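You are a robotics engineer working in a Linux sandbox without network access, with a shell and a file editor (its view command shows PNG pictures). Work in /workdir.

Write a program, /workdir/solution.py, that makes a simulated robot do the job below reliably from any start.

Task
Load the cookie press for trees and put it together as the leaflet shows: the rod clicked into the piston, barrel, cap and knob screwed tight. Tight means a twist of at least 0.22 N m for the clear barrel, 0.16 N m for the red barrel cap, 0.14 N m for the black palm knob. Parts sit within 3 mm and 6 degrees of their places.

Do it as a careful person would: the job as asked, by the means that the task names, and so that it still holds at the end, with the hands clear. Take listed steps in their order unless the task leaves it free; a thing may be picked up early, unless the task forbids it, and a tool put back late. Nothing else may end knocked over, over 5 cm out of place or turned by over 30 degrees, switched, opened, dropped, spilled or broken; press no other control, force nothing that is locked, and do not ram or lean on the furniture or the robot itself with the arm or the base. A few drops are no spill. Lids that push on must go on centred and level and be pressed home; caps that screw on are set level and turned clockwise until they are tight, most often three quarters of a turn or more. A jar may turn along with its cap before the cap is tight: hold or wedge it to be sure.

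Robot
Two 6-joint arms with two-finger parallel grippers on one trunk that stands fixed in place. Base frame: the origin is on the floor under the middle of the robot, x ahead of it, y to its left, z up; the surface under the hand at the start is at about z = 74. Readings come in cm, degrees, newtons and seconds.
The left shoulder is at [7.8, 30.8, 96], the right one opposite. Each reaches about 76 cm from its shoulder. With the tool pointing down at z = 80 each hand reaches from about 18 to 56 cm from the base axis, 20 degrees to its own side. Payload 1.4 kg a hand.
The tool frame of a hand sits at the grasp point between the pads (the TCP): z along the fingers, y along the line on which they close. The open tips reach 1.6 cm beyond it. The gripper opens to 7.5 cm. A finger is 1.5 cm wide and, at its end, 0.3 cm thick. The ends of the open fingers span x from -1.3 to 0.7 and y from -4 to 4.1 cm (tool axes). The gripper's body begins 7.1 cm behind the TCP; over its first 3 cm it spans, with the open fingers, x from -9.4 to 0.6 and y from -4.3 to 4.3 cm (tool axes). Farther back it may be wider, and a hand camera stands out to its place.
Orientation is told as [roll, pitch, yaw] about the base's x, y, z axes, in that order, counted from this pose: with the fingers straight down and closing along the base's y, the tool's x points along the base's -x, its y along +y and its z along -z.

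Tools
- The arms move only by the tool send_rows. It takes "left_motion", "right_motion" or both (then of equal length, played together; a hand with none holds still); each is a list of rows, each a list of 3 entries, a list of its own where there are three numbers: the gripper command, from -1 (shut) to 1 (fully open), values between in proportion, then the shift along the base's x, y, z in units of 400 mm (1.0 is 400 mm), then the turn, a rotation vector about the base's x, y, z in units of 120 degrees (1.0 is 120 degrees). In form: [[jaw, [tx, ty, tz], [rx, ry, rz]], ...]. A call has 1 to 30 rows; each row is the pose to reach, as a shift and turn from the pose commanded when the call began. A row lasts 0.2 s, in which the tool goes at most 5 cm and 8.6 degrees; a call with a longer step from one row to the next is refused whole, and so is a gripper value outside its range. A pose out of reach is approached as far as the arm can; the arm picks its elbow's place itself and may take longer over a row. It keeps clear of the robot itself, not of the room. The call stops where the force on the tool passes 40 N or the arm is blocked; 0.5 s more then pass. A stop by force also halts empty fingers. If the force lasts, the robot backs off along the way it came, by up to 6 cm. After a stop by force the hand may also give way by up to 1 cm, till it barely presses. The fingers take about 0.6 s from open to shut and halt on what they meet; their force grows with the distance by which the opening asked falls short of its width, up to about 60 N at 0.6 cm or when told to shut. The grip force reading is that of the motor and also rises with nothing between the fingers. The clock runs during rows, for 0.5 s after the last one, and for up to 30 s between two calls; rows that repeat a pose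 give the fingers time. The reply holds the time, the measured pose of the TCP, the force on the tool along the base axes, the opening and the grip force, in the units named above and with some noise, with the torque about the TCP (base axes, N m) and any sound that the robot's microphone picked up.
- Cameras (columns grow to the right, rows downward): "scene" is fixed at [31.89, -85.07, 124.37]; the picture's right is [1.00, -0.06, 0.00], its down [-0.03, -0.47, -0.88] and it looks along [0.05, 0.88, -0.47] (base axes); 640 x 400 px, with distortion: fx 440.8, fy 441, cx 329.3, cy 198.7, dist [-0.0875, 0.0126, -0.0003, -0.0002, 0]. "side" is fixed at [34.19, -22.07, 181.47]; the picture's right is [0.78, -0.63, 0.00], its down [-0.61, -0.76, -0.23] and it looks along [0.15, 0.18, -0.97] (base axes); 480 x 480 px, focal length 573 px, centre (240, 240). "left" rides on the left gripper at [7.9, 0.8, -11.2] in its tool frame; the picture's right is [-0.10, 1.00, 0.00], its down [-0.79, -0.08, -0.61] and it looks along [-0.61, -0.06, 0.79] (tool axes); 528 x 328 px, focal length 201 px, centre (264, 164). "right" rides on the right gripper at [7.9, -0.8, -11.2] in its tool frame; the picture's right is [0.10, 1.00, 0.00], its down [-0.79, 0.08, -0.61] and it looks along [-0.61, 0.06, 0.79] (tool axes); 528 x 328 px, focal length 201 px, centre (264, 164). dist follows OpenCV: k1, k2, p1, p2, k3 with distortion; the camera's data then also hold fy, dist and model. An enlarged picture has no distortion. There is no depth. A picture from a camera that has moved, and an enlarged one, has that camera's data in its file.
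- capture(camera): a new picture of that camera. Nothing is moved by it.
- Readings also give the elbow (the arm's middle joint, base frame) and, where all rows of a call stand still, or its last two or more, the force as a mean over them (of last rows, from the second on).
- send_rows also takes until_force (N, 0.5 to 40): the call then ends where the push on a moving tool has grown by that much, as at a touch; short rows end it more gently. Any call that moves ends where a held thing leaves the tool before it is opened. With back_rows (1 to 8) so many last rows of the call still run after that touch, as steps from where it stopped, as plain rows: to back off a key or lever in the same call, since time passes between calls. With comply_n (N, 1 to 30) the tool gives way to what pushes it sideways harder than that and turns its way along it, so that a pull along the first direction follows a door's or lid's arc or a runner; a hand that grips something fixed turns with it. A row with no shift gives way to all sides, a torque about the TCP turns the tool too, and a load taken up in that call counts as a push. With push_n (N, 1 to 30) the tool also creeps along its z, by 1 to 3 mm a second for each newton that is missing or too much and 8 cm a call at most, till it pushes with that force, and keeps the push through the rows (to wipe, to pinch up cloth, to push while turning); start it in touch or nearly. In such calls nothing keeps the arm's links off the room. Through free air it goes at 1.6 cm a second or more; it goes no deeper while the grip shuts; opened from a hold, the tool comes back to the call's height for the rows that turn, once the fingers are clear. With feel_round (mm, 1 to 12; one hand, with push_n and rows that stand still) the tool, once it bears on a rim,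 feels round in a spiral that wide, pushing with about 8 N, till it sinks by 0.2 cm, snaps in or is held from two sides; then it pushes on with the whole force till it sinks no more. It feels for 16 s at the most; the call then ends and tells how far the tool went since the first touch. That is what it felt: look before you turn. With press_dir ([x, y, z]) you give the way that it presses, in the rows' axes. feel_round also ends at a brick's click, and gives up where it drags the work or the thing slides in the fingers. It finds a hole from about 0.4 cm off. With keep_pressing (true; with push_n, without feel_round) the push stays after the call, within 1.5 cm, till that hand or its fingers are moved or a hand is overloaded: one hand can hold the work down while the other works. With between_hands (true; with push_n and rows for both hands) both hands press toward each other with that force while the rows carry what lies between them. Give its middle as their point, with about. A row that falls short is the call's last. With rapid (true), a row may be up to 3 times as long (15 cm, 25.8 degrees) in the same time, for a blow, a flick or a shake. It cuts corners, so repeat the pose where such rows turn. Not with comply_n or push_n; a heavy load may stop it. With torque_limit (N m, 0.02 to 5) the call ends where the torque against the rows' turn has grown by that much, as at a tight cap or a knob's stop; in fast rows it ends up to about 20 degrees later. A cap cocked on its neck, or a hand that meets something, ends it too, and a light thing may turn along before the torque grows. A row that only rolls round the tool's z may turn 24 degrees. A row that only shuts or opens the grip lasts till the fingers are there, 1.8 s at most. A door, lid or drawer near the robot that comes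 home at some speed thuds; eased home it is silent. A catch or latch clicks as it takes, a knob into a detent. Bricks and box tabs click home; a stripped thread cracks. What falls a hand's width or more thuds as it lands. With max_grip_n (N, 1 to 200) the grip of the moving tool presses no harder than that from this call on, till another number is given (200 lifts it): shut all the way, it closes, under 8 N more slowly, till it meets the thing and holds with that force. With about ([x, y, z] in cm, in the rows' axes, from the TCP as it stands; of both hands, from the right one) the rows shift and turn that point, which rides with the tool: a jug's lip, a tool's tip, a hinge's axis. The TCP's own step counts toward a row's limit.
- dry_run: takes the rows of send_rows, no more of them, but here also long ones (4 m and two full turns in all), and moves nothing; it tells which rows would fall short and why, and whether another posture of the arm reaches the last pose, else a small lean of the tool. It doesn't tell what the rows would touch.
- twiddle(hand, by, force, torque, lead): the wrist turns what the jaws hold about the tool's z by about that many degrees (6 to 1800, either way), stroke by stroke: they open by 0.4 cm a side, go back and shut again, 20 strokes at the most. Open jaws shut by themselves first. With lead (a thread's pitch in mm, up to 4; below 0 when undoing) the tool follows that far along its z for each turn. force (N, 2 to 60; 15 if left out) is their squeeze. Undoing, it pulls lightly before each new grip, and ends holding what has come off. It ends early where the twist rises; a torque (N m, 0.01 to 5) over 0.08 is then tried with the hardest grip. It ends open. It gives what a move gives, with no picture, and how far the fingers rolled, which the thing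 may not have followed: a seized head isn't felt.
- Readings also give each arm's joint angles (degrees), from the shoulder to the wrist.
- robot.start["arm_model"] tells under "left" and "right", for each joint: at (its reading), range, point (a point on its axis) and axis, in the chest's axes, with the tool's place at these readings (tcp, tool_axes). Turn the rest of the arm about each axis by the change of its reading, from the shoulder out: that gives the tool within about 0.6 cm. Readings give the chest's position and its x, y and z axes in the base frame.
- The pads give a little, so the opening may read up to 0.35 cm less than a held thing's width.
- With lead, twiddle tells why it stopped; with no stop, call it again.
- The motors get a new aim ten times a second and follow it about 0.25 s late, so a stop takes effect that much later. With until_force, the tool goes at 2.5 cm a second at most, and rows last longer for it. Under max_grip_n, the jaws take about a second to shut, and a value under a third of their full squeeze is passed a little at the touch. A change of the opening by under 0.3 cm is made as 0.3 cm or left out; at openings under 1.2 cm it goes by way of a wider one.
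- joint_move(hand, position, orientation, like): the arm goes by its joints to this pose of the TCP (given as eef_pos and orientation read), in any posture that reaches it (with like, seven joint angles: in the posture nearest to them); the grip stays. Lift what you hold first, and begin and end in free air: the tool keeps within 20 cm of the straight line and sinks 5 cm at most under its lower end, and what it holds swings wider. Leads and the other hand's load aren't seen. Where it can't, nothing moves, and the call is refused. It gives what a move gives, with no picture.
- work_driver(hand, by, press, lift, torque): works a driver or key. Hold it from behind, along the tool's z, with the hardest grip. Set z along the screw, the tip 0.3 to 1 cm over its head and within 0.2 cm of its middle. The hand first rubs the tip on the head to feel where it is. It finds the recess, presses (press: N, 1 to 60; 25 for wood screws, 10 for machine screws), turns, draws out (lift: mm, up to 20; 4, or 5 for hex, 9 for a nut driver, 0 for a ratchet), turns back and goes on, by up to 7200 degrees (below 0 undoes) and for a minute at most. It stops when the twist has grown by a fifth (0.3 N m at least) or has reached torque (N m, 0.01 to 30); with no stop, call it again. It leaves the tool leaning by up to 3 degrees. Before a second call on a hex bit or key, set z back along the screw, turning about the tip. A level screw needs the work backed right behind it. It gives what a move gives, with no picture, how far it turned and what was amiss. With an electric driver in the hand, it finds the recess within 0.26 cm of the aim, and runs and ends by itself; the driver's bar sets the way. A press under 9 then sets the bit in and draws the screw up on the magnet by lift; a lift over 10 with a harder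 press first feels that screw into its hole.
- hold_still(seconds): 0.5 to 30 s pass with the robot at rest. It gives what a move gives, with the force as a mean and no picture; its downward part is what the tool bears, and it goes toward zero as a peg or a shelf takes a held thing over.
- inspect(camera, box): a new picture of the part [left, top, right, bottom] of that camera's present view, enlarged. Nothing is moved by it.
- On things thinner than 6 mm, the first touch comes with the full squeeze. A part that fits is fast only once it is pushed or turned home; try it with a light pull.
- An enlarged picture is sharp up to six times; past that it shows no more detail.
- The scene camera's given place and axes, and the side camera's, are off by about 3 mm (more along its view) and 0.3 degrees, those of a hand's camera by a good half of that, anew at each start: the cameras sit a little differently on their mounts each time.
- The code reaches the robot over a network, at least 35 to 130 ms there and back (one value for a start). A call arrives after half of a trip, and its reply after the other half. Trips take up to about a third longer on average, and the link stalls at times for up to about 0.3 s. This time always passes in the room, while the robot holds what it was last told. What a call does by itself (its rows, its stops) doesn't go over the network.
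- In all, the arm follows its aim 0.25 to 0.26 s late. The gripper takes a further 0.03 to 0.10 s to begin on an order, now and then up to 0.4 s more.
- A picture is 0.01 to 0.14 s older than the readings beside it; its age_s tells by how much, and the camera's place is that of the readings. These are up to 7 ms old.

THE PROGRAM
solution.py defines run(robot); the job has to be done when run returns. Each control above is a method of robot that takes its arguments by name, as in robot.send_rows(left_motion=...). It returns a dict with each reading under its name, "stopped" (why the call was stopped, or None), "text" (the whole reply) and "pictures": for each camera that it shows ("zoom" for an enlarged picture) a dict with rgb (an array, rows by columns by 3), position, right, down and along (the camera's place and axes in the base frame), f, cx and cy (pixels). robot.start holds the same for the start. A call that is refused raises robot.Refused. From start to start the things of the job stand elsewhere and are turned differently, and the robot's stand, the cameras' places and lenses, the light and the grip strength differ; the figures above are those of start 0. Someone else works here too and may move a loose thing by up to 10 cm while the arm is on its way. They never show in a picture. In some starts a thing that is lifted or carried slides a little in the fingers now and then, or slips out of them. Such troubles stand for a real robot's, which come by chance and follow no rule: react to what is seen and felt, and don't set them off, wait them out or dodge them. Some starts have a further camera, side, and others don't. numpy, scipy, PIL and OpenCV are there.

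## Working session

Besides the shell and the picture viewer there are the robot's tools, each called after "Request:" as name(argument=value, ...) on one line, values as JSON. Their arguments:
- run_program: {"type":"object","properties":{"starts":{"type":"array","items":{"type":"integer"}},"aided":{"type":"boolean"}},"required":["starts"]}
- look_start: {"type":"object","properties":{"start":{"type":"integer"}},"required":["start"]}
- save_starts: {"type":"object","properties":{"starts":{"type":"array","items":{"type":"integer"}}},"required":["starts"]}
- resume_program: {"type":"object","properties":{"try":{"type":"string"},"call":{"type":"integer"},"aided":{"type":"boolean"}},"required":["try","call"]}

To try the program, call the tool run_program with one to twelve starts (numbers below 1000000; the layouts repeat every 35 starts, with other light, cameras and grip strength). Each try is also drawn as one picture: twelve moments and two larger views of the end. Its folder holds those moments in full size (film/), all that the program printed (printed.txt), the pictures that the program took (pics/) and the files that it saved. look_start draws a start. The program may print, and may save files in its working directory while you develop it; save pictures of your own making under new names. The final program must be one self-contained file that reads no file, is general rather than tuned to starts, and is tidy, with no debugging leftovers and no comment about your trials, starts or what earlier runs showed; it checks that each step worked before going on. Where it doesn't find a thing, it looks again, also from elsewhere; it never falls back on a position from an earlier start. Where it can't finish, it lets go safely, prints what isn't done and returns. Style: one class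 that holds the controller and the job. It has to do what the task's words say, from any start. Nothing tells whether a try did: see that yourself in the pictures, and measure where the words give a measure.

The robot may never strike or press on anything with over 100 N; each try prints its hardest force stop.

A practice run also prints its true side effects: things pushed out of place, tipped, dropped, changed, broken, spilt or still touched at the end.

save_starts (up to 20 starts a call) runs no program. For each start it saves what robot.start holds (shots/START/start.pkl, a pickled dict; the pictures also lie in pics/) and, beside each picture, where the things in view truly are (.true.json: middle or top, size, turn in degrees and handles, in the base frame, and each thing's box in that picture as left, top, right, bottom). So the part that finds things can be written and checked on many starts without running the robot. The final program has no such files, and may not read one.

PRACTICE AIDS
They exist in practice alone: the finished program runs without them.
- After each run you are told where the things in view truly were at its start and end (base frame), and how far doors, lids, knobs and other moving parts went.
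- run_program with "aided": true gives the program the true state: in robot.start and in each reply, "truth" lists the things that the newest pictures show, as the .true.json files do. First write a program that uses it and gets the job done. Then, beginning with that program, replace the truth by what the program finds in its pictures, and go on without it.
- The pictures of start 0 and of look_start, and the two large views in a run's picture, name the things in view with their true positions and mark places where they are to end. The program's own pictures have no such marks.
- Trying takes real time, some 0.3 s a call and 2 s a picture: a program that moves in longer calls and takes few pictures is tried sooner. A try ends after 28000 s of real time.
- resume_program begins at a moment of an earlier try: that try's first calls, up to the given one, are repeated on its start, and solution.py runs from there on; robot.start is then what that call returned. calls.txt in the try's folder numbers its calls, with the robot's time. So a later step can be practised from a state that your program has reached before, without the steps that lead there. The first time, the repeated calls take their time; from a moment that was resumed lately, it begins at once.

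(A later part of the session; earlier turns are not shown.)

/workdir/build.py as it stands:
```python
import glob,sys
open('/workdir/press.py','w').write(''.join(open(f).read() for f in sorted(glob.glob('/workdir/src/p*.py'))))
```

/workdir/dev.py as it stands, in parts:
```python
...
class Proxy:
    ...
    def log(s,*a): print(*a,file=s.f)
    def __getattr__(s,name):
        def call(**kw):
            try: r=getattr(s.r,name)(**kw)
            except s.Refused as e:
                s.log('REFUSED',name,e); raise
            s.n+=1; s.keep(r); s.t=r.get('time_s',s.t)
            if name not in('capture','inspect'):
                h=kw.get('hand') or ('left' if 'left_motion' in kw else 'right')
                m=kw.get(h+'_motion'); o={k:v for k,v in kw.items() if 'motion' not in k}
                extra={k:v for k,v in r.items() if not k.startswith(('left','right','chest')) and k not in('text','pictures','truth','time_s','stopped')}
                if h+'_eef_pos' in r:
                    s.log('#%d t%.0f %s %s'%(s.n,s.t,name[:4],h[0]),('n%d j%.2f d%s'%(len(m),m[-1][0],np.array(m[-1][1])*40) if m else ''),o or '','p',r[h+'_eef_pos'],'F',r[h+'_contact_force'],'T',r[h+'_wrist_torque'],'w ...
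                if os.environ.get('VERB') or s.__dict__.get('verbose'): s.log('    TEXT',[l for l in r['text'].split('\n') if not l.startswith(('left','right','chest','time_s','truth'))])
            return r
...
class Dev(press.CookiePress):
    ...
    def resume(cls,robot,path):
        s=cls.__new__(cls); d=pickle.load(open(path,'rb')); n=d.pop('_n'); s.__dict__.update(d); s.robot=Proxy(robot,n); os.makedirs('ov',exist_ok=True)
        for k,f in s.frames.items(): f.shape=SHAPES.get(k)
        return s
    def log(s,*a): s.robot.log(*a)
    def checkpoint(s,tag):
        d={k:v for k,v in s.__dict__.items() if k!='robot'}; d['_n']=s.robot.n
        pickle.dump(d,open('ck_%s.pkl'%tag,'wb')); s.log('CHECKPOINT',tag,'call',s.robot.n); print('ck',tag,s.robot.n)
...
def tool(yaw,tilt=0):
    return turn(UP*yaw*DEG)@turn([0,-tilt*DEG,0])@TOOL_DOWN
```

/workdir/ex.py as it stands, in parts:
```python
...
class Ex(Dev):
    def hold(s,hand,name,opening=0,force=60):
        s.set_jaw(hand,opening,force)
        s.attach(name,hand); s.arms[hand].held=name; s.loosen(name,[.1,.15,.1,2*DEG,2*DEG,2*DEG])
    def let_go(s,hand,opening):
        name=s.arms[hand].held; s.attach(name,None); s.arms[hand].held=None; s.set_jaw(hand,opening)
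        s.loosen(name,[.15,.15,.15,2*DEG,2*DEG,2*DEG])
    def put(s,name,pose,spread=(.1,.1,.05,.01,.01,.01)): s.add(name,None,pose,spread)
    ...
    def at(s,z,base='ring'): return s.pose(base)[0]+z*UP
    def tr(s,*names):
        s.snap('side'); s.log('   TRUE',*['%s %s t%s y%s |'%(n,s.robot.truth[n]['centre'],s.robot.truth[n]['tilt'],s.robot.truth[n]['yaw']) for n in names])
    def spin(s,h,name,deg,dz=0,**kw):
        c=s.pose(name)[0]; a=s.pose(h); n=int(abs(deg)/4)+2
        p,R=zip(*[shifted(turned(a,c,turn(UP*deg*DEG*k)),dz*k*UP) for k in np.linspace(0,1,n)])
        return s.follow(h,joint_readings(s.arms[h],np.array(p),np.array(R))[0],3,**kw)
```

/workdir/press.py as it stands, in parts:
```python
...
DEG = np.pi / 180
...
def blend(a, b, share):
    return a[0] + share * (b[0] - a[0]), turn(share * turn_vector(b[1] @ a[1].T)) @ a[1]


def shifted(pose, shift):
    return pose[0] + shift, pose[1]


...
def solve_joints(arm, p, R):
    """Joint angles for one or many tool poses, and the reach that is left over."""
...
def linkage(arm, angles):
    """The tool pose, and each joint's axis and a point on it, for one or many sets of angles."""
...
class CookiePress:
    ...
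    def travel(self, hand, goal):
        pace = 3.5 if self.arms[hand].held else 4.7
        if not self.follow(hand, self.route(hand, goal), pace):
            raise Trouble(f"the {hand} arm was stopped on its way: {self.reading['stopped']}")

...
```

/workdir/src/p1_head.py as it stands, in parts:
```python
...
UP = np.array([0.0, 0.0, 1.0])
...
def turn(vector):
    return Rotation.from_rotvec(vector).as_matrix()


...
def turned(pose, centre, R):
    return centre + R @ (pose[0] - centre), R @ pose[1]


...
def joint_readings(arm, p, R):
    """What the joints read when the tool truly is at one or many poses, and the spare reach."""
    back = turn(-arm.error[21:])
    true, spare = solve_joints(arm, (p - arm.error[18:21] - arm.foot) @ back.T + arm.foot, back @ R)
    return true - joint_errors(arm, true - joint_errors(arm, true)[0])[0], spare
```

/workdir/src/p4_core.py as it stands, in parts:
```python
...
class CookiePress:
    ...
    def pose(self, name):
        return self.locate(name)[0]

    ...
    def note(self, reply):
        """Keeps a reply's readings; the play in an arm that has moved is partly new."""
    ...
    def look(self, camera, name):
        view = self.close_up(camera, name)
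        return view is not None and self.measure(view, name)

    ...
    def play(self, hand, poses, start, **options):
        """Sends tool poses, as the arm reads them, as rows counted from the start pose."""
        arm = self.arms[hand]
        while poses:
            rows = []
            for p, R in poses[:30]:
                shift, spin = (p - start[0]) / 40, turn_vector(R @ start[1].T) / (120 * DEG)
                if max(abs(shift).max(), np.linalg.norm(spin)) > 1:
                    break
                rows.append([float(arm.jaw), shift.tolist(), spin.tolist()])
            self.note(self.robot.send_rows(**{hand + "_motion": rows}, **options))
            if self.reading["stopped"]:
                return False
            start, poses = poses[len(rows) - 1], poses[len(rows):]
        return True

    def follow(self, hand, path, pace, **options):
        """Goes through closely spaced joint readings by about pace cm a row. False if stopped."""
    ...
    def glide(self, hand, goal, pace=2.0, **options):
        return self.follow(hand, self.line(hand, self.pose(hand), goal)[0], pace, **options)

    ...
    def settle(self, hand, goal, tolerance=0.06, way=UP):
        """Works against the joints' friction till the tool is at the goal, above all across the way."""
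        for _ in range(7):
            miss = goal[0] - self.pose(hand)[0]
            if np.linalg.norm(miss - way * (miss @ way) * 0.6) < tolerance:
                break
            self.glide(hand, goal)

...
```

View /workdir/v/a.png

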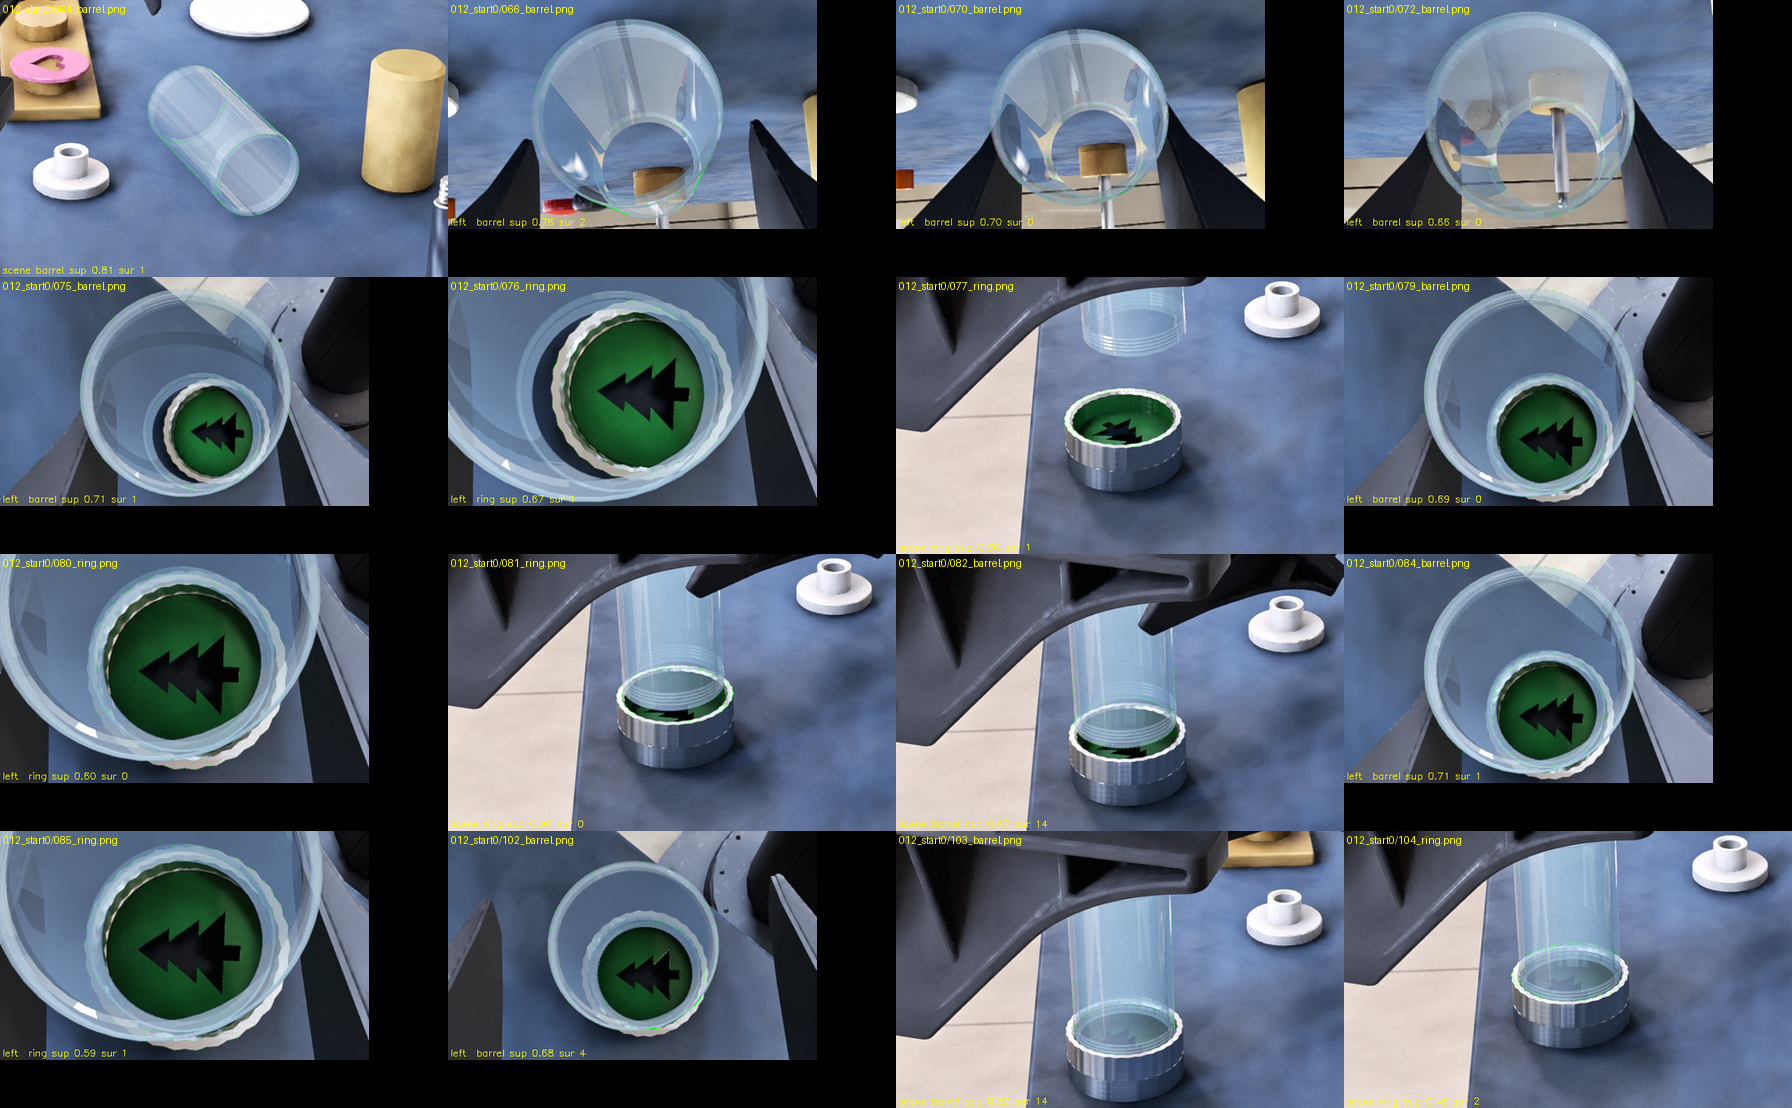

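```bash
cd /workdir; cat > solution.py <<'E'
import sys; sys.path.insert(0,'/workdir')
from ex import *
def run(robot):
    s=Ex.resume(robot,'/workdir/runs/012_start0/ck_barrel_in.pkl'); h='left'; s.robot.verbose=True
    s.put('ring',(np.array([30.1,-4.5,74]),np.eye(3)),[.1,.1,.01,.002,.002,.01]); s.put('barrel',(s.at(2.1),np.eye(3)))
    g=lambda z,yaw=20:(s.at(2.1+9+z),tool(yaw))
    s.travel(h,g(5)); s.look(h,'barrel'); s.glide(h,g(0)); s.look(h,'barrel'); s.settle(h,g(0),.1)
    s.hold(h,'barrel',0,60); s.tr('barrel','ring'); s.checkpoint('barrel_top')
    for k in range(3):
        s.spin(h,'barrel',-25); s.tr('barrel','ring')
    for k in range(3):
        s.spin(h,'barrel',-25,push_n=15); s.tr('barrel','ring')
    for j in range(4):
        s.let_go(h,6.2); s.spin(h,'barrel',150); s.put('barrel',(s.at(1.8),np.eye(3)),[.2]*3+[.01]*3); s.look(h,'barrel')
        s.settle(h,(s.pose('barrel')[0]+9*UP,tool(20)),.1); s.hold(h,'barrel',0,60); s.tr('barrel','ring')
        for k in range(3):
            s.spin(h,'barrel',-50,push_n=20); s.tr('barrel','ring')
E
```

```text
(no output)
```

Request:
resume_program(try="012_start0", call=104, aided=true)

```text
start 0: the program ran to its end; ended at 179 s after 80 calls; force stops 1, the hardest at 40 N; side effects: cp barrel is still touched; picture: runs/013_start0/film.png
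truly, at the start (base frame, cm): foot ring middle [47.3, -2.7, 75.3], turned -17.0 degrees; green tree disc middle [39.0, 31.0, 76.3], turned -90.0 degrees; dough log middle [58.7, 9.8, 77.8], turned 96.0 degrees; white piston middle [39.5, 10.5, 75.1], turned 33.0 degrees; orange stop collar middle [33.0, -26.9, 75.2], turned 61.0 degrees; clear barrel middle [48.3, 10.8, 76.6], turned 106.0 degrees; steel rod middle [55.0, -12.0, 80.1], turned -90.0 degrees; red barrel cap middle [46.9, -37.3, 75.0], turned -166.0 degrees; black palm knob middle [49.4, -21.6, 75.4], turned 46.0 degrees; yellow star disc middle [39.0, 39.5, 76.3], turned -90.0 degrees; pink heart disc middle [39.0, 22.5, 76.3], turned -90.0 degrees; white coaster middle [54.0, 35.0, 74.3], turned -90.0 degrees
truly, at the end (base frame, cm): foot ring middle [29.5, -4.7, 75.3], turned -45.0 degrees; green tree disc middle [29.4, -4.6, 75.4], turned 178.0 degrees; dough log middle [58.7, 9.8, 77.8], turned 96.0 degrees; white piston middle [39.5, 10.5, 75.1], turned 33.0 degrees; orange stop collar middle [33.0, -26.9, 75.2], turned 61.0 degrees; clear barrel middle [29.4, -4.7, 80.8], turned 149.0 degrees; steel rod middle [55.0, -12.0, 80.1], turned -90.0 degrees; red barrel cap middle [46.9, -37.3, 75.0], turned -166.0 degrees; black palm knob middle [49.4, -21.6, 75.4], turned 46.0 degrees; pink heart disc middle [39.0, 22.5, 76.3], turned -90.0 degrees
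ck barrel_top 112
```

```bash
cd /workdir; ./lg runs/013_start0 1 260 | grep -v "TEXT \[\]"
```

```text
#105 t86 send l n11 j1.00 d[-0.25  0.12  0.94]  p [30.25, -4.11, 91.09] F [0.7, -1.8, 1.2] T [0.01, 0.03, 0.04] w 7.5 g 0.0  
  @106 left  barrel sup 0.75 sur 1 barrel c[30.1  -4.5  81.11] tilt 0.1 true [30.1, -4.5, 81.1] tilt 0 yaw 44.0
#107 t87 send l n5 j1.00 d[ 0.02  0.09 -5.5 ]  p [30.2, -3.97, 85.5] F [-3.7, 4.6, -0.4] T [0.0, -0.03, 0.03] w 7.5 g 0.0  
  @108 left  barrel sup 0.79 sur 3 barrel c[30.11 -4.47 81.11] tilt 0.1 true [30.1, -4.5, 81.1] tilt 0 yaw 44.0
#109 t89 send l n2 j1.00 d[ 0.11 -0.07  0.16]  p [30.18, -4.04, 85.27] F [-0.8, 1.0, -0.1] T [-0.04, -0.01, -0.02] w 7.5 g 0.0  
#110 t90 send l n2 j1.00 d[0.05 0.05 0.31]  p [30.2, -3.92, 85.5] F [-0.3, 0.7, -1.0] T [-0.02, -0.04, -0.01] w 7.5 g 0.2  
#111 t91 send l n2 j-1.00 d[0. 0. 0.] {'max_grip_n': 60} p [30.28, -3.99, 85.7] F [-0.5, -0.7, 0.2] T [-0.01, -0.02, -0.01] w 5.04 g 59.6  
   TRUE barrel [30.1, -4.5, 81.1] t0 y44.0 | ring [30.1, -4.5, 75.3] t0 y-2.0 |
CHECKPOINT barrel_top call 112
#113 t93 send l n5 j-1.00 d[0.07 0.01 0.06]  p [30.4, -3.97, 85.74] F [-1.1, 2.0, 0.1] T [-0.01, 0.02, 0.02] w 5.04 g 59.7  
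   TRUE barrel [30.3, -4.4, 81.1] t0 y20.0 | ring [30.3, -4.4, 75.3] t0 y-26.0 |
#115 t95 send l n5 j-1.00 d[0.08 0.02 0.02]  p [30.66, -4.06, 85.77] F [-1.6, 2.5, -0.8] T [0.04, -0.01, 0.05] w 5.04 g 60.1  
   TRUE barrel [30.5, -4.5, 81.1] t0 y-5.0 | ring [30.5, -4.5, 75.3] t0 y-52.0 |
#117 t96 send l n5 j-1.00 d[ 0.09 -0.01 -0.01]  p [30.65, -4.25, 85.8] F [4.8, -5.2, 0.2] T [-0.05, 0.11, 0.03] w 5.04 g 60.0  
   TRUE barrel [30.3, -4.5, 81.1] t0 y-30.0 | ring [30.3, -4.5, 75.3] t0 y-76.0 |
#119 t98 send l n5 j-1.00 d[ 0.07 -0.03 -0.05] {'push_n': 15} p [30.52, -4.26, 85.64] F [1.3, -2.2, 9.0] T [0.05, 0.24, 0.03] w 5.04 g 59.6  
   TRUE barrel [30.3, -4.5, 81.1] t1 y-55.0 | ring [30.4, -4.5, 75.3] t1 y-78.0 |
#121 t100 send l n5 j-1.00 d[ 0.1  -0.03 -0.07] {'push_n': 15} p [30.58, -4.28, 85.5] F [0.3, -1.2, 12.7] T [0.18, 0.4, 0.07] w 5.04 g 59.6  
   TRUE barrel [30.3, -4.5, 81.1] t1 y-80.0 | ring [30.4, -4.5, 75.3] t1 y-78.0 |
#123 t101 send l n5 j-1.00 d[ 0.07 -0.04 -0.09] {'push_n': 15} p [30.47, -4.3, 85.41] F [-1.0, -0.7, 16.2] T [0.18, 0.55, 0.08] w 5.04 g 60.1  
   TRUE barrel [30.3, -4.5, 81.1] t1 y-105.0 | ring [30.4, -4.5, 75.3] t1 y-78.0 |
#125 t103 send l n2 j0.65 d[0. 0. 0.]  p [30.53, -4.27, 82.25] F [-0.5, -1.0, 1.1] T [0.04, 0.05, 0.03] w 6.25 g 0.0  
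#126 t107 send l n17 j0.65 d[-0.38 -0.21  0.24]  p [30.26, -4.26, 81.83] F [-4.7, 4.8, 0.2] T [0.0, -0.06, -0.04] w 6.25 g 0.1  
#127 t108 send l n5 j0.65 d[ 0.01 -0.13 -0.06]  p [30.33, -4.29, 81.68] F [1.0, -0.9, -0.7] T [0.02, 0.0, -0.03] w 6.25 g 0.0  
  @128 left  barrel sup 0.68 sur 2 barrel c[30.23 -4.54 80.74] tilt 0.2 true [30.4, -4.6, 81.1] tilt 0 yaw -105.0
#129 t110 send l n4 j0.65 d[0.17 0.24 3.6 ]  p [30.43, -4.14, 85.26] F [5.1, -4.1, -0.2] T [0.02, 0.0, 0.02] w 6.25 g 0.0  
#130 t111 send l n2 j-1.00 d[0. 0. 0.] {'max_grip_n': 60} p [30.43, -4.06, 85.27] F [-1.1, 0.9, 0.5] T [-0.03, 0.04, -0.01] w 4.99 g 60.1  
   TRUE barrel [30.4, -4.5, 81.1] t0 y-105.0 | ring [30.4, -4.5, 75.3] t0 y-78.0 |
#132 t114 send l n9 j-1.00 d[ 0.18 -0.06  0.08] {'push_n': 20} p [30.31, -3.98, 85.14] F [0.3, -0.4, 15.1] T [0.45, -0.01, 0.0] w 4.99 g 59.9  
   TRUE barrel [30.3, -4.4, 81.1] t1 y-154.0 | ring [30.3, -4.5, 75.3] t1 y-83.0 |
#134 t116 send l n9 j-1.00 d[ 0.22 -0.22 -0.03] {'push_n': 20} p [30.46, -4.23, 84.97] F [-2.6, 3.1, 19.8] T [-0.31, 0.02, 0.07] w 4.99 g 59.8  
   TRUE barrel [30.3, -4.5, 81.0] t0 y156.0 | ring [30.3, -4.5, 75.3] t0 y-83.0 |
#136 t119 send l n9 j-1.00 d[ 0.01 -0.23 -0.14] {'push_n': 20} p [30.56, -4.36, 84.81] F [-2.5, 2.6, 22.0] T [0.11, 0.76, 0.05] w 4.99 g 59.7  
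   TRUE barrel [30.3, -4.6, 81.0] t1 y106.0 | ring [30.3, -4.6, 75.3] t0 y-85.0 |
#138 t120 send l n2 j0.65 d[0. 0. 0.]  p [30.48, -4.12, 80.05] F [-1.8, 1.3, -0.1] T [-0.01, 0.01, -0.03] w 6.18 g 0.1 stopped in row 2 (left hand): the force on the tool passed its limit at 40 N (the readings are from after the stop); the commanded pose is no
    TEXT ['stops so far: 1, the hardest at 40 N', 'stopped in row 2 (left hand): the force on the tool passed its limit at 40 N (the readings are from after the stop); the commanded pose is now the measured one']
#139 t124 send l n17 j0.65 d[-0.29 -0.28  0.18]  p [30.4, -4.46, 80.13] F [2.5, -2.6, 0.2] T [-0.03, -0.02, -0.07] w 6.18 g 0.5  {'stops so far': '1, the hardest at 40 N'}
    TEXT ['stops so far: 1, the hardest at 40 N']
#140 t125 send l n5 j0.65 d[ 0.03 -0.12 -0.09]  p [30.26, -4.54, 80.07] F [2.1, -1.2, 1.5] T [-0.02, -0.03, -0.03] w 6.2 g 0.0  {'stops so far': '1, the hardest at 40 N'}
    TEXT ['stops so far: 1, the hardest at 40 N']
  @141 left  barrel sup 0.76 sur 1 barrel c[29.97 -4.49 80.65] tilt 0.2 true [29.9, -4.5, 81.0] tilt 0 yaw 127.0
#142 t127 send l n5 j0.65 d[-0.2   0.52  5.06]  p [30.06, -4.09, 84.75] F [0.1, 0.7, 0.1] T [-0.03, 0.0, 0.0] w 6.18 g 0.0  {'stops so far': '1, the hardest at 40 N'}
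    TEXT ['stops so far: 1, the hardest at 40 N']
#143 t128 send l n2 j0.65 d[-0.03  0.03  0.35]  p [30.01, -4.01, 85.12] F [0.6, 0.4, 0.0] T [-0.02, 0.01, 0.02] w 6.18 g 0.0  {'stops so far': '1, the hardest at 40 N'}
    TEXT ['stops so far: 1, the hardest at 40 N']
#144 t129 send l n2 j-1.00 d[0. 0. 0.] {'max_grip_n': 60} p [30.05, -3.96, 85.17] F [-0.8, -0.7, 0.4] T [0.01, 0.05, 0.01] w 5.02 g 60.2  {'stops so far': '1, the hardest at 40 N'}
    TEXT ['stops so far: 1, the hardest at 40 N']
   TRUE barrel [30.0, -4.4, 81.0] t0 y127.0 | ring [30.0, -4.4, 75.3] t0 y-71.0 |
#146 t132 send l n9 j-1.00 d[ 0.24 -0.02  0.08] {'push_n': 20} p [30.07, -4.12, 84.99] F [-0.7, 1.4, 15.7] T [0.46, -0.09, 0.02] w 5.02 g 60.0  {'stops so far': '1, the hardest at 40 N'}
    TEXT ['stops so far: 1, the hardest at 40 N']
   TRUE barrel [29.9, -4.5, 81.0] t1 y77.0 | ring [29.9, -4.6, 75.3] t1 y-81.0 |
#148 t134 send l n9 j-1.00 d[ 0.32 -0.24 -0.03] {'push_n': 20} p [30.22, -4.37, 84.84] F [0.9, -3.3, 20.7] T [0.25, 0.51, 0.06] w 5.02 g 59.9  {'stops so far': '1, the hardest at 40 N'}
    TEXT ['stops so far: 1, the hardest at 40 N']
   TRUE barrel [29.9, -4.6, 80.9] t0 y27.0 | ring [29.9, -4.6, 75.3] t0 y-81.0 |
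#150 t137 send l n9 j-1.00 d[ 0.1  -0.32 -0.13] {'push_n': 20} p [30.1, -4.49, 84.65] F [-4.5, 1.7, 21.2] T [0.12, 0.44, 0.03] w 5.02 g 59.5  {'stops so far': '1, the hardest at 40 N'}
    TEXT ['stops so far: 1, the hardest at 40 N']
   TRUE barrel [29.9, -4.6, 80.9] t0 y-24.0 | ring [29.9, -4.6, 75.3] t0 y-81.0 |
#152 t138 send l n2 j0.65 d[0. 0. 0.]  p [30.34, -4.5, 79.84] F [-1.2, -0.2, 2.4] T [-0.06, -0.07, 0.0] w 6.2 g 0.1  {'stops so far': '1, the hardest at 40 N'}
    TEXT ['stops so far: 1, the hardest at 40 N']
#153 t142 send l n17 j0.65 d[-0.48  0.48  0.19]  p [30.31, -4.16, 79.98] F [-2.4, 3.2, 2.3] T [-0.03, 0.03, -0.06] w 6.2 g 0.4  {'stops so far': '1, the hardest at 40 N'}
    TEXT ['stops so far: 1, the hardest at 40 N']
#154 t144 send l n5 j0.65 d[-0.22 -0.11 -0.08]  p [29.82, -4.13, 79.97] F [3.3, -2.8, 2.7] T [0.02, 0.07, -0.08] w 6.2 g 0.4  {'stops so far': '1, the hardest at 40 N'}
    TEXT ['stops so far: 1, the hardest at 40 N']
  @155 left  barrel sup 0.77 sur 4 barrel c[29.93 -4.28 80.64] tilt 0.4 true [29.9, -4.1, 80.9] tilt 0 yaw 47.0
#156 t145 send l n5 j0.65 d[0.15 0.41 5.08]  p [29.89, -3.92, 84.2] F [-0.2, -0.3, -1.3] T [0.01, -0.03, 0.0] w 6.2 g 0.0  {'stops so far': '1, the hardest at 40 N'}
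    TEXT ['stops so far: 1, the hardest at 40 N']
#157 t146 send l n2 j0.65 d[0.09 0.12 0.85]  p [29.89, -3.85, 85.06] F [1.0, -2.4, -2.1] T [-0.03, 0.0, -0.03] w 6.2 g 0.0  {'stops so far': '1, the hardest at 40 N'}
    TEXT ['stops so far: 1, the hardest at 40 N']
#158 t147 send l n2 j0.65 d[ 0.09  0.04 -0.01]  p [30.13, -3.77, 85.16] F [2.6, -3.0, 0.1] T [0.04, 0.01, 0.01] w 6.2 g 0.1  {'stops so far': '1, the hardest at 40 N'}
    TEXT ['stops so far: 1, the hardest at 40 N']
#159 t148 send l n2 j0.65 d[-0.14 -0.05 -0.1 ]  p [30.01, -3.73, 85.22] F [-1.0, 1.1, 0.1] T [-0.01, -0.01, 0.02] w 6.2 g 0.1  {'stops so far': '1, the hardest at 40 N'}
    TEXT ['stops so far: 1, the hardest at 40 N']
#160 t149 send l n2 j0.65 d[-0.02 -0.09 -0.16]  p [30.02, -3.78, 85.2] F [-1.7, 1.4, 0.0] T [0.0, 0.05, 0.02] w 6.2 g 0.1  {'stops so far': '1, the hardest at 40 N'}
    TEXT ['stops so far: 1, the hardest at 40 N']
#161 t151 send l n2 j-1.00 d[0. 0. 0.] {'max_grip_n': 60} p [30.01, -3.77, 85.22] F [-0.4, 0.7, 0.3] T [-0.01, 0.02, -0.01] w 5.04 g 59.9  {'stops so far': '1, the hardest at 40 N'}
    TEXT ['stops so far: 1, the hardest at 40 N']
   TRUE barrel [30.0, -4.2, 80.9] t1 y47.0 | ring [29.9, -4.2, 75.3] t1 y-46.0 |
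#163 t154 send l n9 j-1.00 d[ 0.2  -0.01  0.09] {'push_n': 20} p [30.09, -3.81, 85.07] F [-1.0, 1.3, 16.3] T [0.41, 0.05, 0.0] w 5.04 g 60.2  {'stops so far': '1, the hardest at 40 N'}
    TEXT ['stops so far: 1, the hardest at 40 N']
   TRUE barrel [30.0, -4.2, 80.9] t1 y-2.0 | ring [30.0, -4.3, 75.3] t1 y-53.0 |
#165 t156 send l n9 j-1.00 d[ 0.3  -0.2  -0.03] {'push_n': 20} p [30.18, -4.14, 84.94] F [-0.1, 1.0, 21.1] T [-0.19, 0.48, -0.02] w 5.04 g 60.0  {'stops so far': '1, the hardest at 40 N'}
    TEXT ['stops so far: 1, the hardest at 40 N']
   TRUE barrel [30.0, -4.3, 80.9] t0 y-52.0 | ring [30.0, -4.3, 75.3] t0 y-54.0 |
#167 t158 send l n9 j-1.00 d[ 0.17 -0.26 -0.14] {'push_n': 20} p [30.23, -4.2, 84.73] F [-2.5, -0.1, 22.5] T [0.26, 0.77, 0.09] w 5.04 g 60.1  {'stops so far': '1, the hardest at 40 N'}
    TEXT ['stops so far: 1, the hardest at 40 N']
   TRUE barrel [30.0, -4.3, 80.9] t0 y-102.0 | ring [30.0, -4.4, 75.3] t0 y-54.0 |
#169 t160 send l n2 j0.65 d[0. 0. 0.]  p [30.16, -4.03, 79.81] F [-0.9, -0.2, 1.8] T [-0.01, -0.04, -0.01] w 6.23 g 0.1  {'stops so far': '1, the hardest at 40 N'}
    TEXT ['stops so far: 1, the hardest at 40 N']
#170 t164 send l n17 j0.65 d[-0.26 -0.27  0.21]  p [30.44, -4.57, 79.94] F [0.7, 0.0, -0.5] T [0.01, 0.04, -0.04] w 6.23 g 0.2  {'stops so far': '1, the hardest at 40 N'}
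    TEXT ['stops so far: 1, the hardest at 40 N']
#171 t165 send l n5 j0.65 d[ 0.03 -0.1  -0.08]  p [30.28, -4.44, 79.9] F [1.8, -2.2, 1.7] T [0.07, 0.05, -0.05] w 6.23 g 0.2  {'stops so far': '1, the hardest at 40 N'}
    TEXT ['stops so far: 1, the hardest at 40 N']
  @172 left  barrel sup 0.75 sur 6 barrel c[29.74 -4.51 80.59] tilt 0.3 true [29.6, -4.4, 80.9] tilt 0 yaw -62.0
#173 t167 send l n5 j0.65 d[-0.56  0.39  5.06]  p [29.74, -4.09, 84.28] F [1.5, -1.3, -0.8] T [0.01, -0.03, -0.01] w 6.23 g 0.0  {'stops so far': '1, the hardest at 40 N'}
    TEXT ['stops so far: 1, the hardest at 40 N']
#174 t168 send l n2 j0.65 d[-0.02  0.01  0.69]  p [29.71, -4.22, 85.24] F [0.0, 1.4, -0.5] T [0.0, 0.0, 0.0] w 6.23 g 0.0  {'stops so far': '1, the hardest at 40 N'}
    TEXT ['stops so far: 1, the hardest at 40 N']
#175 t169 send l n2 j0.65 d[ 0.02  0.13 -0.27]  p [29.75, -4.19, 85.04] F [1.6, -0.7, 0.2] T [-0.01, 0.02, -0.02] w 6.23 g 0.1  {'stops so far': '1, the hardest at 40 N'}
    TEXT ['stops so far: 1, the hardest at 40 N']
#176 t170 send l n2 j0.65 d[-0.01  0.1  -0.06]  p [29.81, -4.1, 84.97] F [1.3, -1.7, -0.1] T [0.03, 0.01, 0.01] w 6.23 g 0.0  {'stops so far': '1, the hardest at 40 N'}
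    TEXT ['stops so far: 1, the hardest at 40 N']
#177 t172 send l n2 j-1.00 d[0. 0. 0.] {'max_grip_n': 60} p [29.71, -4.08, 84.98] F [0.4, 1.4, 1.0] T [-0.02, -0.02, 0.0] w 4.99 g 60.3  {'stops so far': '1, the hardest at 40 N'}
    TEXT ['stops so far: 1, the hardest at 40 N']
   TRUE barrel [29.6, -4.5, 80.9] t1 y-62.0 | ring [29.6, -4.5, 75.3] t1 y-36.0 |
#179 t174 send l n9 j-1.00 d[0.18 0.05 0.08] {'push_n': 20} p [29.66, -4.18, 84.83] F [0.7, -0.2, 15.4] T [0.44, 0.09, 0.03] w 4.99 g 59.8  {'stops so far': '1, the hardest at 40 N'}
    TEXT ['stops so far: 1, the hardest at 40 N']
   TRUE barrel [29.4, -4.6, 80.9] t1 y-111.0 | ring [29.5, -4.7, 75.3] t1 y-45.0 |
#181 t177 send l n9 j-1.00 d[ 0.34 -0.15 -0.04] {'push_n': 20} p [29.82, -4.46, 84.65] F [-1.1, 2.4, 20.0] T [-0.2, 0.18, 0.02] w 4.99 g 59.3  {'stops so far': '1, the hardest at 40 N'}
    TEXT ['stops so far: 1, the hardest at 40 N']
   TRUE barrel [29.5, -4.7, 80.8] t0 y-161.0 | ring [29.5, -4.7, 75.3] t0 y-45.0 |
#183 t179 send l n9 j-1.00 d[ 0.21 -0.26 -0.14] {'push_n': 20} p [29.67, -4.6, 84.49] F [-3.6, 1.6, 22.2] T [0.1, 0.75, 0.07] w 4.99 g 60.1  {'stops so far': '1, the hardest at 40 N'}
    TEXT ['stops so far: 1, the hardest at 40 N']
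   TRUE barrel [29.4, -4.7, 80.8] t0 y149.0 | ring [29.5, -4.7, 75.3] t0 y-45.0 |
```

```bash
cd /workdir; sed -i "s/'time_s','stopped')}/'time_s','stopped','stops so far')}/" dev.py; cat > solution.py <<'E'
import sys; sys.path.insert(0,'/workdir')
from ex import *
def run(robot):
    s=Ex.resume(robot,'/workdir/runs/013_start0/ck_barrel_top.pkl'); h='left'; arm=s.arms[h]
    D=[]
    for j in range(3):
        base=arm.read; prev=base
        for d in [[0,0,-1],[0,0,-2],[0,0,-3],[0,0,-4],[0,0,-5],[1,0,-5],[-1,0,-5],[0,1,-5],[0,-1,-5],[0,0,-5],[0,0,-3],[0,0,-1],[0,0,0]]:
            cmd=shifted(base,np.array(d,float)); s.play(h,[blend(prev,cmd,.5),cmd,cmd,cmd],prev); prev=cmd
            ch=linkage(arm,arm.angles); W=np.r_[arm.force,s.reading[h+'_wrist_torque']]
            tau=np.cross(ch.axes,(ch.p-ch.points)/100)@W[:3]+ch.axes@W[3:]
            dq=(arm.angles-solve_joints(arm,*cmd)[0])/DEG
            s.log('   >>',d,'W',W,'tau',tau,'dq',dq); D.append((tau,dq))
        s.spin(h,'barrel',-70)
    pickle.dump(D,open('k.pkl','wb'))
    try:
        rows=[[-1,[0,0,0],[0,0,k*20/120]] for k in range(1,11)]
        s.note(s.robot.send_rows(left_motion=rows))
    except robot.Refused as e: print('refused',e)
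E
```

```text
(no output)
```

Request:
resume_program(try="013_start0", call=112, aided=true)

```text
start 0: the program ran to its end; ended at 156 s after 43 calls; force stops 0; side effects: cp barrel is still touched; picture: runs/014_start0/film.png
truly, at the start (base frame, cm): foot ring middle [47.3, -2.7, 75.3], turned -17.0 degrees; green tree disc middle [39.0, 31.0, 76.3], turned -90.0 degrees; dough log middle [58.7, 9.8, 77.8], turned 96.0 degrees; white piston middle [39.5, 10.5, 75.1], turned 33.0 degrees; orange stop collar middle [33.0, -26.9, 75.2], turned 61.0 degrees; clear barrel middle [48.3, 10.8, 76.6], turned 106.0 degrees; steel rod middle [55.0, -12.0, 80.1], turned -90.0 degrees; red barrel cap middle [46.9, -37.3, 75.0], turned -166.0 degrees; black palm knob middle [49.4, -21.6, 75.4], turned 46.0 degrees; yellow star disc middle [39.0, 39.5, 76.3], turned -90.0 degrees; pink heart disc middle [39.0, 22.5, 76.3], turned -90.0 degrees; white coaster middle [54.0, 35.0, 74.3], turned -90.0 degrees
truly, at the end (base frame, cm): foot ring middle [29.8, -4.3, 75.3], turned 3.0 degrees; green tree disc middle [29.7, -4.3, 75.4], turned -135.0 degrees; dough log middle [58.7, 9.8, 77.8], turned 96.0 degrees; white piston middle [39.5, 10.5, 75.1], turned 33.0 degrees; orange stop collar middle [33.0, -26.9, 75.2], turned 61.0 degrees; clear barrel middle [29.7, -4.4, 81.1], turned 49.0 degrees; steel rod middle [55.0, -12.0, 80.1], turned -90.0 degrees; red barrel cap middle [46.9, -37.3, 75.0], turned -166.0 degrees; black palm knob middle [49.4, -21.6, 75.4], turned 46.0 degrees; pink heart disc middle [39.0, 22.5, 76.3], turned -90.0 degrees
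```

```bash
cd /workdir; grep ">>" runs/014_start0/log.txt | cut -c6-; tail -2 runs/014_start0/log.txt; python - <<'E'
import pickle,numpy as np
D=pickle.load(open('/workdir/runs/014_start0/k.pkl','rb')); t=np.array([d[0] for d in D]); q=np.array([d[1] for d in D])
for j in range(6):
    a=np.polyfit(t[:,j],q[:,j],1); print(j,a.round(2),np.std(q[:,j]-np.polyval(a,t[:,j])).round(2))
E
```

```text
 [0, 0, -1] W [ 2.6  -2.3   5.2   0.04 -0.14  0.  ] tau [ 0.33 -2.48 -2.24 -0.76 -0.03 -0.13] dq [-0.05 -0.66 -1.14  1.71 -0.04  0.04]
 [0, 0, -2] W [ 3.2  -2.6   9.6   0.38 -0.06 -0.03] tau [ 0.43 -3.97 -3.1  -0.5  -0.02 -0.13] dq [-0.08 -1.58 -1.82  3.13 -0.12  0.01]
 [0, 0, -3] W [ 2.4  -1.6  13.6   0.55 -0.02 -0.02] tau [ 0.41 -5.27 -3.45  0.05 -0.11 -0.09] dq [-0.1  -2.48 -2.56  4.67 -0.16 -0.01]
 [0, 0, -4] W [ 1.4  -0.2  16.8   0.67  0.03 -0.04] tau [ 0.39 -6.22 -3.53  0.63 -0.18 -0.01] dq [-0.01 -3.86 -2.52  5.65 -0.32  0.07]
 [0, 0, -5] W [ 2.5   0.2  19.7   0.74  0.01 -0.01] tau [ 0.89 -7.37 -4.27  0.63 -0.1  -0.04] dq [ 0.14 -4.68 -3.29  7.23 -0.77  0.22]
 [1, 0, -5] W [-2.6   1.8  17.7   0.65 -0.12  0.03] tau [-0.41 -6.27 -2.54  1.58 -0.44  0.05] dq [-0.19 -5.06 -2.18  7.11 -1.6   0.12]
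 [-1, 0, -5] W [ 1.9   2.5  19.    0.63  0.19 -0.07] tau [ 1.17 -6.78 -3.49  1.06 -0.12  0.11] dq [ 1.08 -5.1  -2.82  6.05 -1.14  0.82]
 [0, 1, -5] W [ 0.    0.8  19.8   0.66  0.11 -0.02] tau [ 0.17 -7.12 -3.7   1.04 -0.53 -0.  ] dq [ 0.11 -4.94 -2.82  5.77 -2.13 -0.18]
 [0, -1, -5] W [-1.3   5.9  19.1   0.21 -0.03 -0.02] tau [ 0.96 -6.87 -2.46  1.86 -0.25  0.28] dq [ 0.93 -5.28 -1.87  7.16 -1.18  0.84]
 [0, 0, -5] W [ 1.8   1.4  19.3   0.71  0.16 -0.04] tau [ 0.91 -6.98 -3.69  1.02 -0.2   0.03] dq [ 0.32 -4.81 -2.89  6.93 -1.44  0.19]
 [0, 0, -3] W [-2.9   3.7   9.8   0.32  0.12 -0.04] tau [-0.14 -3.05 -0.43  1.65 -0.29  0.22] dq [ 0.27 -3.17 -1.18  3.53 -1.35  0.15]
 [0, 0, -1] W [-2.4   3.5   1.5  -0.01  0.02 -0.04] tau [ 0.   -0.15  0.94  1.04  0.    0.22] dq [ 0.23 -1.34 -0.1   0.45 -0.22  0.3 ]
 [0, 0, 0] W [-2.2   2.8  -0.8  -0.01  0.06 -0.04] tau [-0.1   0.7   1.27  0.86  0.03  0.19] dq [ 0.22 -0.74  0.07  0.05 -0.05  0.3 ]
 [0, 0, -1] W [ 3.7  -3.9   5.6   0.08  0.09  0.03] tau [ 0.33 -2.67 -2.49 -0.9   0.05 -0.02] dq [ 0.05 -0.46 -1.4   1.76  0.   -0.05]
 [0, 0, -2] W [ 2.8  -4.5   9.2   0.14  0.16  0.02] tau [-0.13 -4.02 -3.14 -0.64 -0.17 -0.06] dq [ 0.04 -1.62 -1.63  2.75  0.01 -0.06]
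 [0, 0, -3] W [ 1.4  -1.2  11.1   0.15  0.2  -0.01] tau [ 0.17 -4.38 -2.55  0.29 -0.07  0.01] dq [ 0.06 -3.01 -1.44  3.55  0.02 -0.04]
 [0, 0, -4] W [ 1.7  -2.1  15.7   0.3   0.27 -0.01] tau [ 0.05 -6.15 -3.59  0.43 -0.11 -0.02] dq [ 0.01 -3.74 -2.36  5.1   0.02  0.01]
 [0, 0, -5] W [ 2.2  -2.5  19.    0.15  0.33 -0.02] tau [ 0.12 -7.7  -4.6   0.26 -0.24 -0.01] dq [ 0.06 -4.36 -3.33  5.79 -0.06  0.16]
 [1, 0, -5] W [-4.1   1.7  16.8  -0.13 -0.2   0.03] tau [-0.95 -6.61 -2.64  1.39 -0.4  -0.14] dq [-0.48 -5.26 -1.54  5.29 -0.28 -0.38]
 [-1, 0, -5] W [ 2.4   0.6  18.    0.03  0.33 -0.03] tau [ 0.94 -7.12 -3.91  0.59  0.06  0.1 ] dq [ 0.6  -4.91 -2.73  4.28  0.6   0.9 ]
 [0, 1, -5] W [-0.3  -2.6  17.4   0.3   0.07 -0.01] tau [-0.76 -6.93 -4.02  0.37 -0.27 -0.09] dq [-0.42 -4.56 -3.34  4.2   0.06 -0.22]
 [0, -1, -5] W [-1.9   2.7  15.6  -0.17 -0.1  -0.01] tau [ 0.   -6.21 -2.54  1.23 -0.08  0.01] dq [ 0.42 -5.05 -2.14  5.62  0.45  0.72]
 [0, 0, -5] W [-0.5   0.9  16.5  -0.27 -0.09 -0.01] tau [ 0.04 -6.85 -3.49  0.57 -0.14  0.  ] dq [-0.08 -4.78 -2.83  4.92  0.46  0.12]
 [0, 0, -3] W [-2.6   3.3   8.1  -0.19 -0.06  0.01] tau [-0.06 -3.03 -0.71  1.12 -0.12 -0.02] dq [-0.07 -3.45 -0.68  1.44  0.46  0.13]
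 [0, 0, -1] W [-4.    4.2   1.   -0.1  -0.04  0.04] tau [-0.29  0.09  1.31  1.32 -0.15 -0.07] dq [-0.08 -1.76  0.76 -0.09  0.43  0.22]
 [0, 0, 0] W [-0.9   0.2  -0.4  -0.02 -0.03  0.  ] tau [-0.26  0.2   0.24  0.11 -0.09 -0.03] dq [-0.03 -0.15  0.15 -0.08  0.41  0.27]
 [0, 0, -1] W [ 2.   -4.3   5.9  -0.12  0.13  0.01] tau [-0.38 -2.92 -2.79 -1.07 -0.05  0.16] dq [-0.06 -0.5  -1.23  1.65  0.05 -0.06]
 [0, 0, -2] W [ 0.6  -2.    8.6  -0.07  0.18 -0.01] tau [-0.31 -3.67 -2.55 -0.32  0.03  0.08] dq [-0.08 -1.61 -1.57  2.77  0.09 -0.09]
 [0, 0, -3] W [ 0.9  -2.5  13.2  -0.02  0.31 -0.03] tau [-0.35 -5.48 -3.67 -0.28  0.12  0.12] dq [-0.16 -2.6  -2.24  4.26  0.18 -0.17]
 [0, 0, -4] W [ 0.9  -1.5  16.6  -0.05  0.49  0.01] tau [-0.06 -6.7  -4.15  0.02  0.16  0.06] dq [-0.12 -3.83 -2.32  5.25  0.23 -0.14]
 [0, 0, -5] W [-0.3  -0.4  21.    0.01  0.54 -0.03] tau [-0.23 -8.23 -4.62  0.53  0.25  0.03] dq [-0.2  -4.81 -2.84  6.66  0.5  -0.12]
 [1, 0, -5] W [-2.4   1.3  18.2   0.    0.54 -0.02] tau [-0.51 -6.85 -3.17  1.14 -0.01 -0.11] dq [-0.67 -5.15 -1.96  6.74  0.18 -0.58]
 [-1, 0, -5] W [-0.4   0.4  19.7   0.13  0.45 -0.02] tau [-0.06 -7.52 -4.07  0.68  0.46  0.02] dq [ 0.14 -4.95 -2.51  5.75  1.68  0.45]
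 [0, 1, -5] W [-1.5  -0.6  19.3   0.08  0.54  0.01] tau [-0.65 -7.37 -4.1   0.57  0.05 -0.04] dq [-0.66 -4.99 -2.61  5.35  0.66 -0.19]
 [0, -1, -5] W [-1.3   2.5  18.4   0.01  0.53 -0.04] tau [ 0.14 -6.89 -3.07  1.28  0.3  -0.06] dq [ 0.05 -5.5  -1.25  6.62  1.07  0.16]
 [0, 0, -5] W [-1.8   1.2  19.3   0.06  0.54  0.01] tau [-0.3  -7.26 -3.53  1.05  0.18 -0.1 ] dq [-0.33 -5.03 -2.24  6.16  1.13 -0.23]
 [0, 0, -3] W [-2.5   3.    9.9   0.    0.2   0.02] tau [-0.08 -3.49 -1.01  1.16  0.13 -0.18] dq [-0.29 -3.49 -0.34  2.72  1.13 -0.2 ]
 [0, 0, -1] W [-3.2   4.9   1.4  -0.07  0.02  0.02] tau [ 0.14 -0.    1.4   1.39 -0.04 -0.25] dq [-0.21 -1.64  0.91  1.   -0.13 -0.1 ]
 [0, 0, 0] W [-1.9   2.8  -0.5   0.03 -0.02  0.01] tau [ 0.05  0.55  1.13  0.82 -0.02 -0.15] dq [-0.23 -1.01  1.09  0.69 -0.27 -0.11]
#154 t153 send l n11 j-1.00 d[ 0.02 -0.06 -0.22]  p [30.8, -4.66, 85.53] F [1.1, -2.2, 0.3] T [0.01, 0.02, -0.01] w 5.04 g 60.0  
#155 t156 send l n10 j-1.00 d[0 0 0]  p [29.96, -3.8, 85.69] F [3.5, -4.5, 1.7] T [0.07, 0.22, -0.08] w 5.04 g 60.1  
0 [ 0.57 -0.02] 0.22
1 [ 0.56 -0.68] 0.84
2 [ 0.63 -0.15] 0.39
3 [0.92 3.54] 2.17
4 [3.13 0.16] 0.48
5 [1.46 0.09] 0.27
```

```bash
cd /workdir
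python - <<'E'
s=open('/workdir/src/p1_head.py').read()
s+='''
GIVE = np.array([0.72, 0.79, 0.82, 6.5, 7, 5.7]) * DEG  # how far each joint yields per N m


def pressing(arm, angles, force):
    """The joint readings to ask for so that the tool, held up at these, pushes with a pure force."""
    chain = linkage(arm, angles)
    return angles + GIVE * (np.cross(chain.axes, chain.p[..., None, :] - chain.points) @ force) / 100

'''
open('/workdir/src/p1_head.py','w').write(s)
s=open('/workdir/src/p4_core.py').read()
s=s.replace("if max(abs(shift).max(), np.linalg.norm(spin)) > 1:","if np.linalg.norm(spin) > 1.4:")
open('/workdir/src/p4_core.py','w').write(s)
s=open('/workdir/ex.py').read()
s+='''    def stroke(s,h,name,deg,push,pieces=1,**kw):
        arm=s.arms[h]; c=s.pose(name)[0]; a=s.pose(h); n=int(abs(deg)/4/pieces)*pieces+1
        p,R=zip(*[turned(a,c,turn(UP*deg*DEG*k)) for k in np.linspace(0,1,n)])
        free=joint_readings(arm,np.array(p),np.array(R))[0]; load=pressing(arm,free,-push*UP)
        s.follow(h,np.linspace(free[0],load[0],6),2.5); m=(n-1)//pieces
        for k in range(pieces):
            ok=s.follow(h,load[k*m:k*m+m+1],3,**kw); s.tr(name,'ring')
            if not ok: s.log('STOPPED'); return False
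        s.follow(h,np.linspace(load[-1],free[-1],6),2.5); return True
'''
open('/workdir/ex.py','w').write(s)
E
python build.py
cat > solution.py <<'E'
import sys; sys.path.insert(0,'/workdir')
from ex import *
def run(robot):
    s=Ex.resume(robot,'/workdir/runs/013_start0/ck_barrel_top.pkl'); h='left'; arm=s.arms[h]
    for j in range(9):
        s.stroke(h,'barrel',-180,20,3)
        s.let_go(h,6.4); s.spin(h,'barrel',180); s.put('barrel',(s.pose('barrel')[0],np.eye(3)),[.2]*3+[.01]*3); s.look(h,'barrel')
        s.settle(h,(s.pose('barrel')[0]+9*UP,tool(20)),.15); s.hold(h,'barrel',0,60); s.checkpoint('s%d'%j)
E
```

```text
(no output)
```

Request:
resume_program(try="013_start0", call=112, aided=true)

```text
start 0: the program ran to its end; ended at 287 s after 129 calls; force stops 0; side effects: cp barrel is still touched; picture: runs/015_start0/film.png
truly, at the start (base frame, cm): foot ring middle [47.3, -2.7, 75.3], turned -17.0 degrees; green tree disc middle [39.0, 31.0, 76.3], turned -90.0 degrees; dough log middle [58.7, 9.8, 77.8], turned 96.0 degrees; white piston middle [39.5, 10.5, 75.1], turned 33.0 degrees; orange stop collar middle [33.0, -26.9, 75.2], turned 61.0 degrees; clear barrel middle [48.3, 10.8, 76.6], turned 106.0 degrees; steel rod middle [55.0, -12.0, 80.1], turned -90.0 degrees; red barrel cap middle [46.9, -37.3, 75.0], turned -166.0 degrees; black palm knob middle [49.4, -21.6, 75.4], turned 46.0 degrees; yellow star disc middle [39.0, 39.5, 76.3], turned -90.0 degrees; pink heart disc middle [39.0, 22.5, 76.3], turned -90.0 degrees; white coaster middle [54.0, 35.0, 74.3], turned -90.0 degrees
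truly, at the end (base frame, cm): foot ring middle [30.5, -2.3, 75.3], turned -169.0 degrees; green tree disc middle [30.6, -2.3, 75.4], turned 53.0 degrees; dough log middle [58.7, 9.8, 77.8], turned 96.0 degrees; white piston middle [39.5, 10.5, 75.1], turned 33.0 degrees; orange stop collar middle [33.0, -26.9, 75.2], turned 61.0 degrees; clear barrel middle [30.5, -2.3, 80.5], turned -131.0 degrees; steel rod middle [55.0, -12.0, 80.1], turned -90.0 degrees; red barrel cap middle [46.9, -37.3, 75.0], turned -166.0 degrees; black palm knob middle [49.4, -21.6, 75.4], turned 46.0 degrees; pink heart disc middle [39.0, 22.5, 76.3], turned -90.0 degrees; yellow star disc middle [39.0, 39.5, 76.3], turned -90.0 degrees
ck s0 126
ck s1 142
ck s2 156
ck s3 170
ck s4 184
ck s5 198
ck s6 213
ck s7 227
ck s8 241
```

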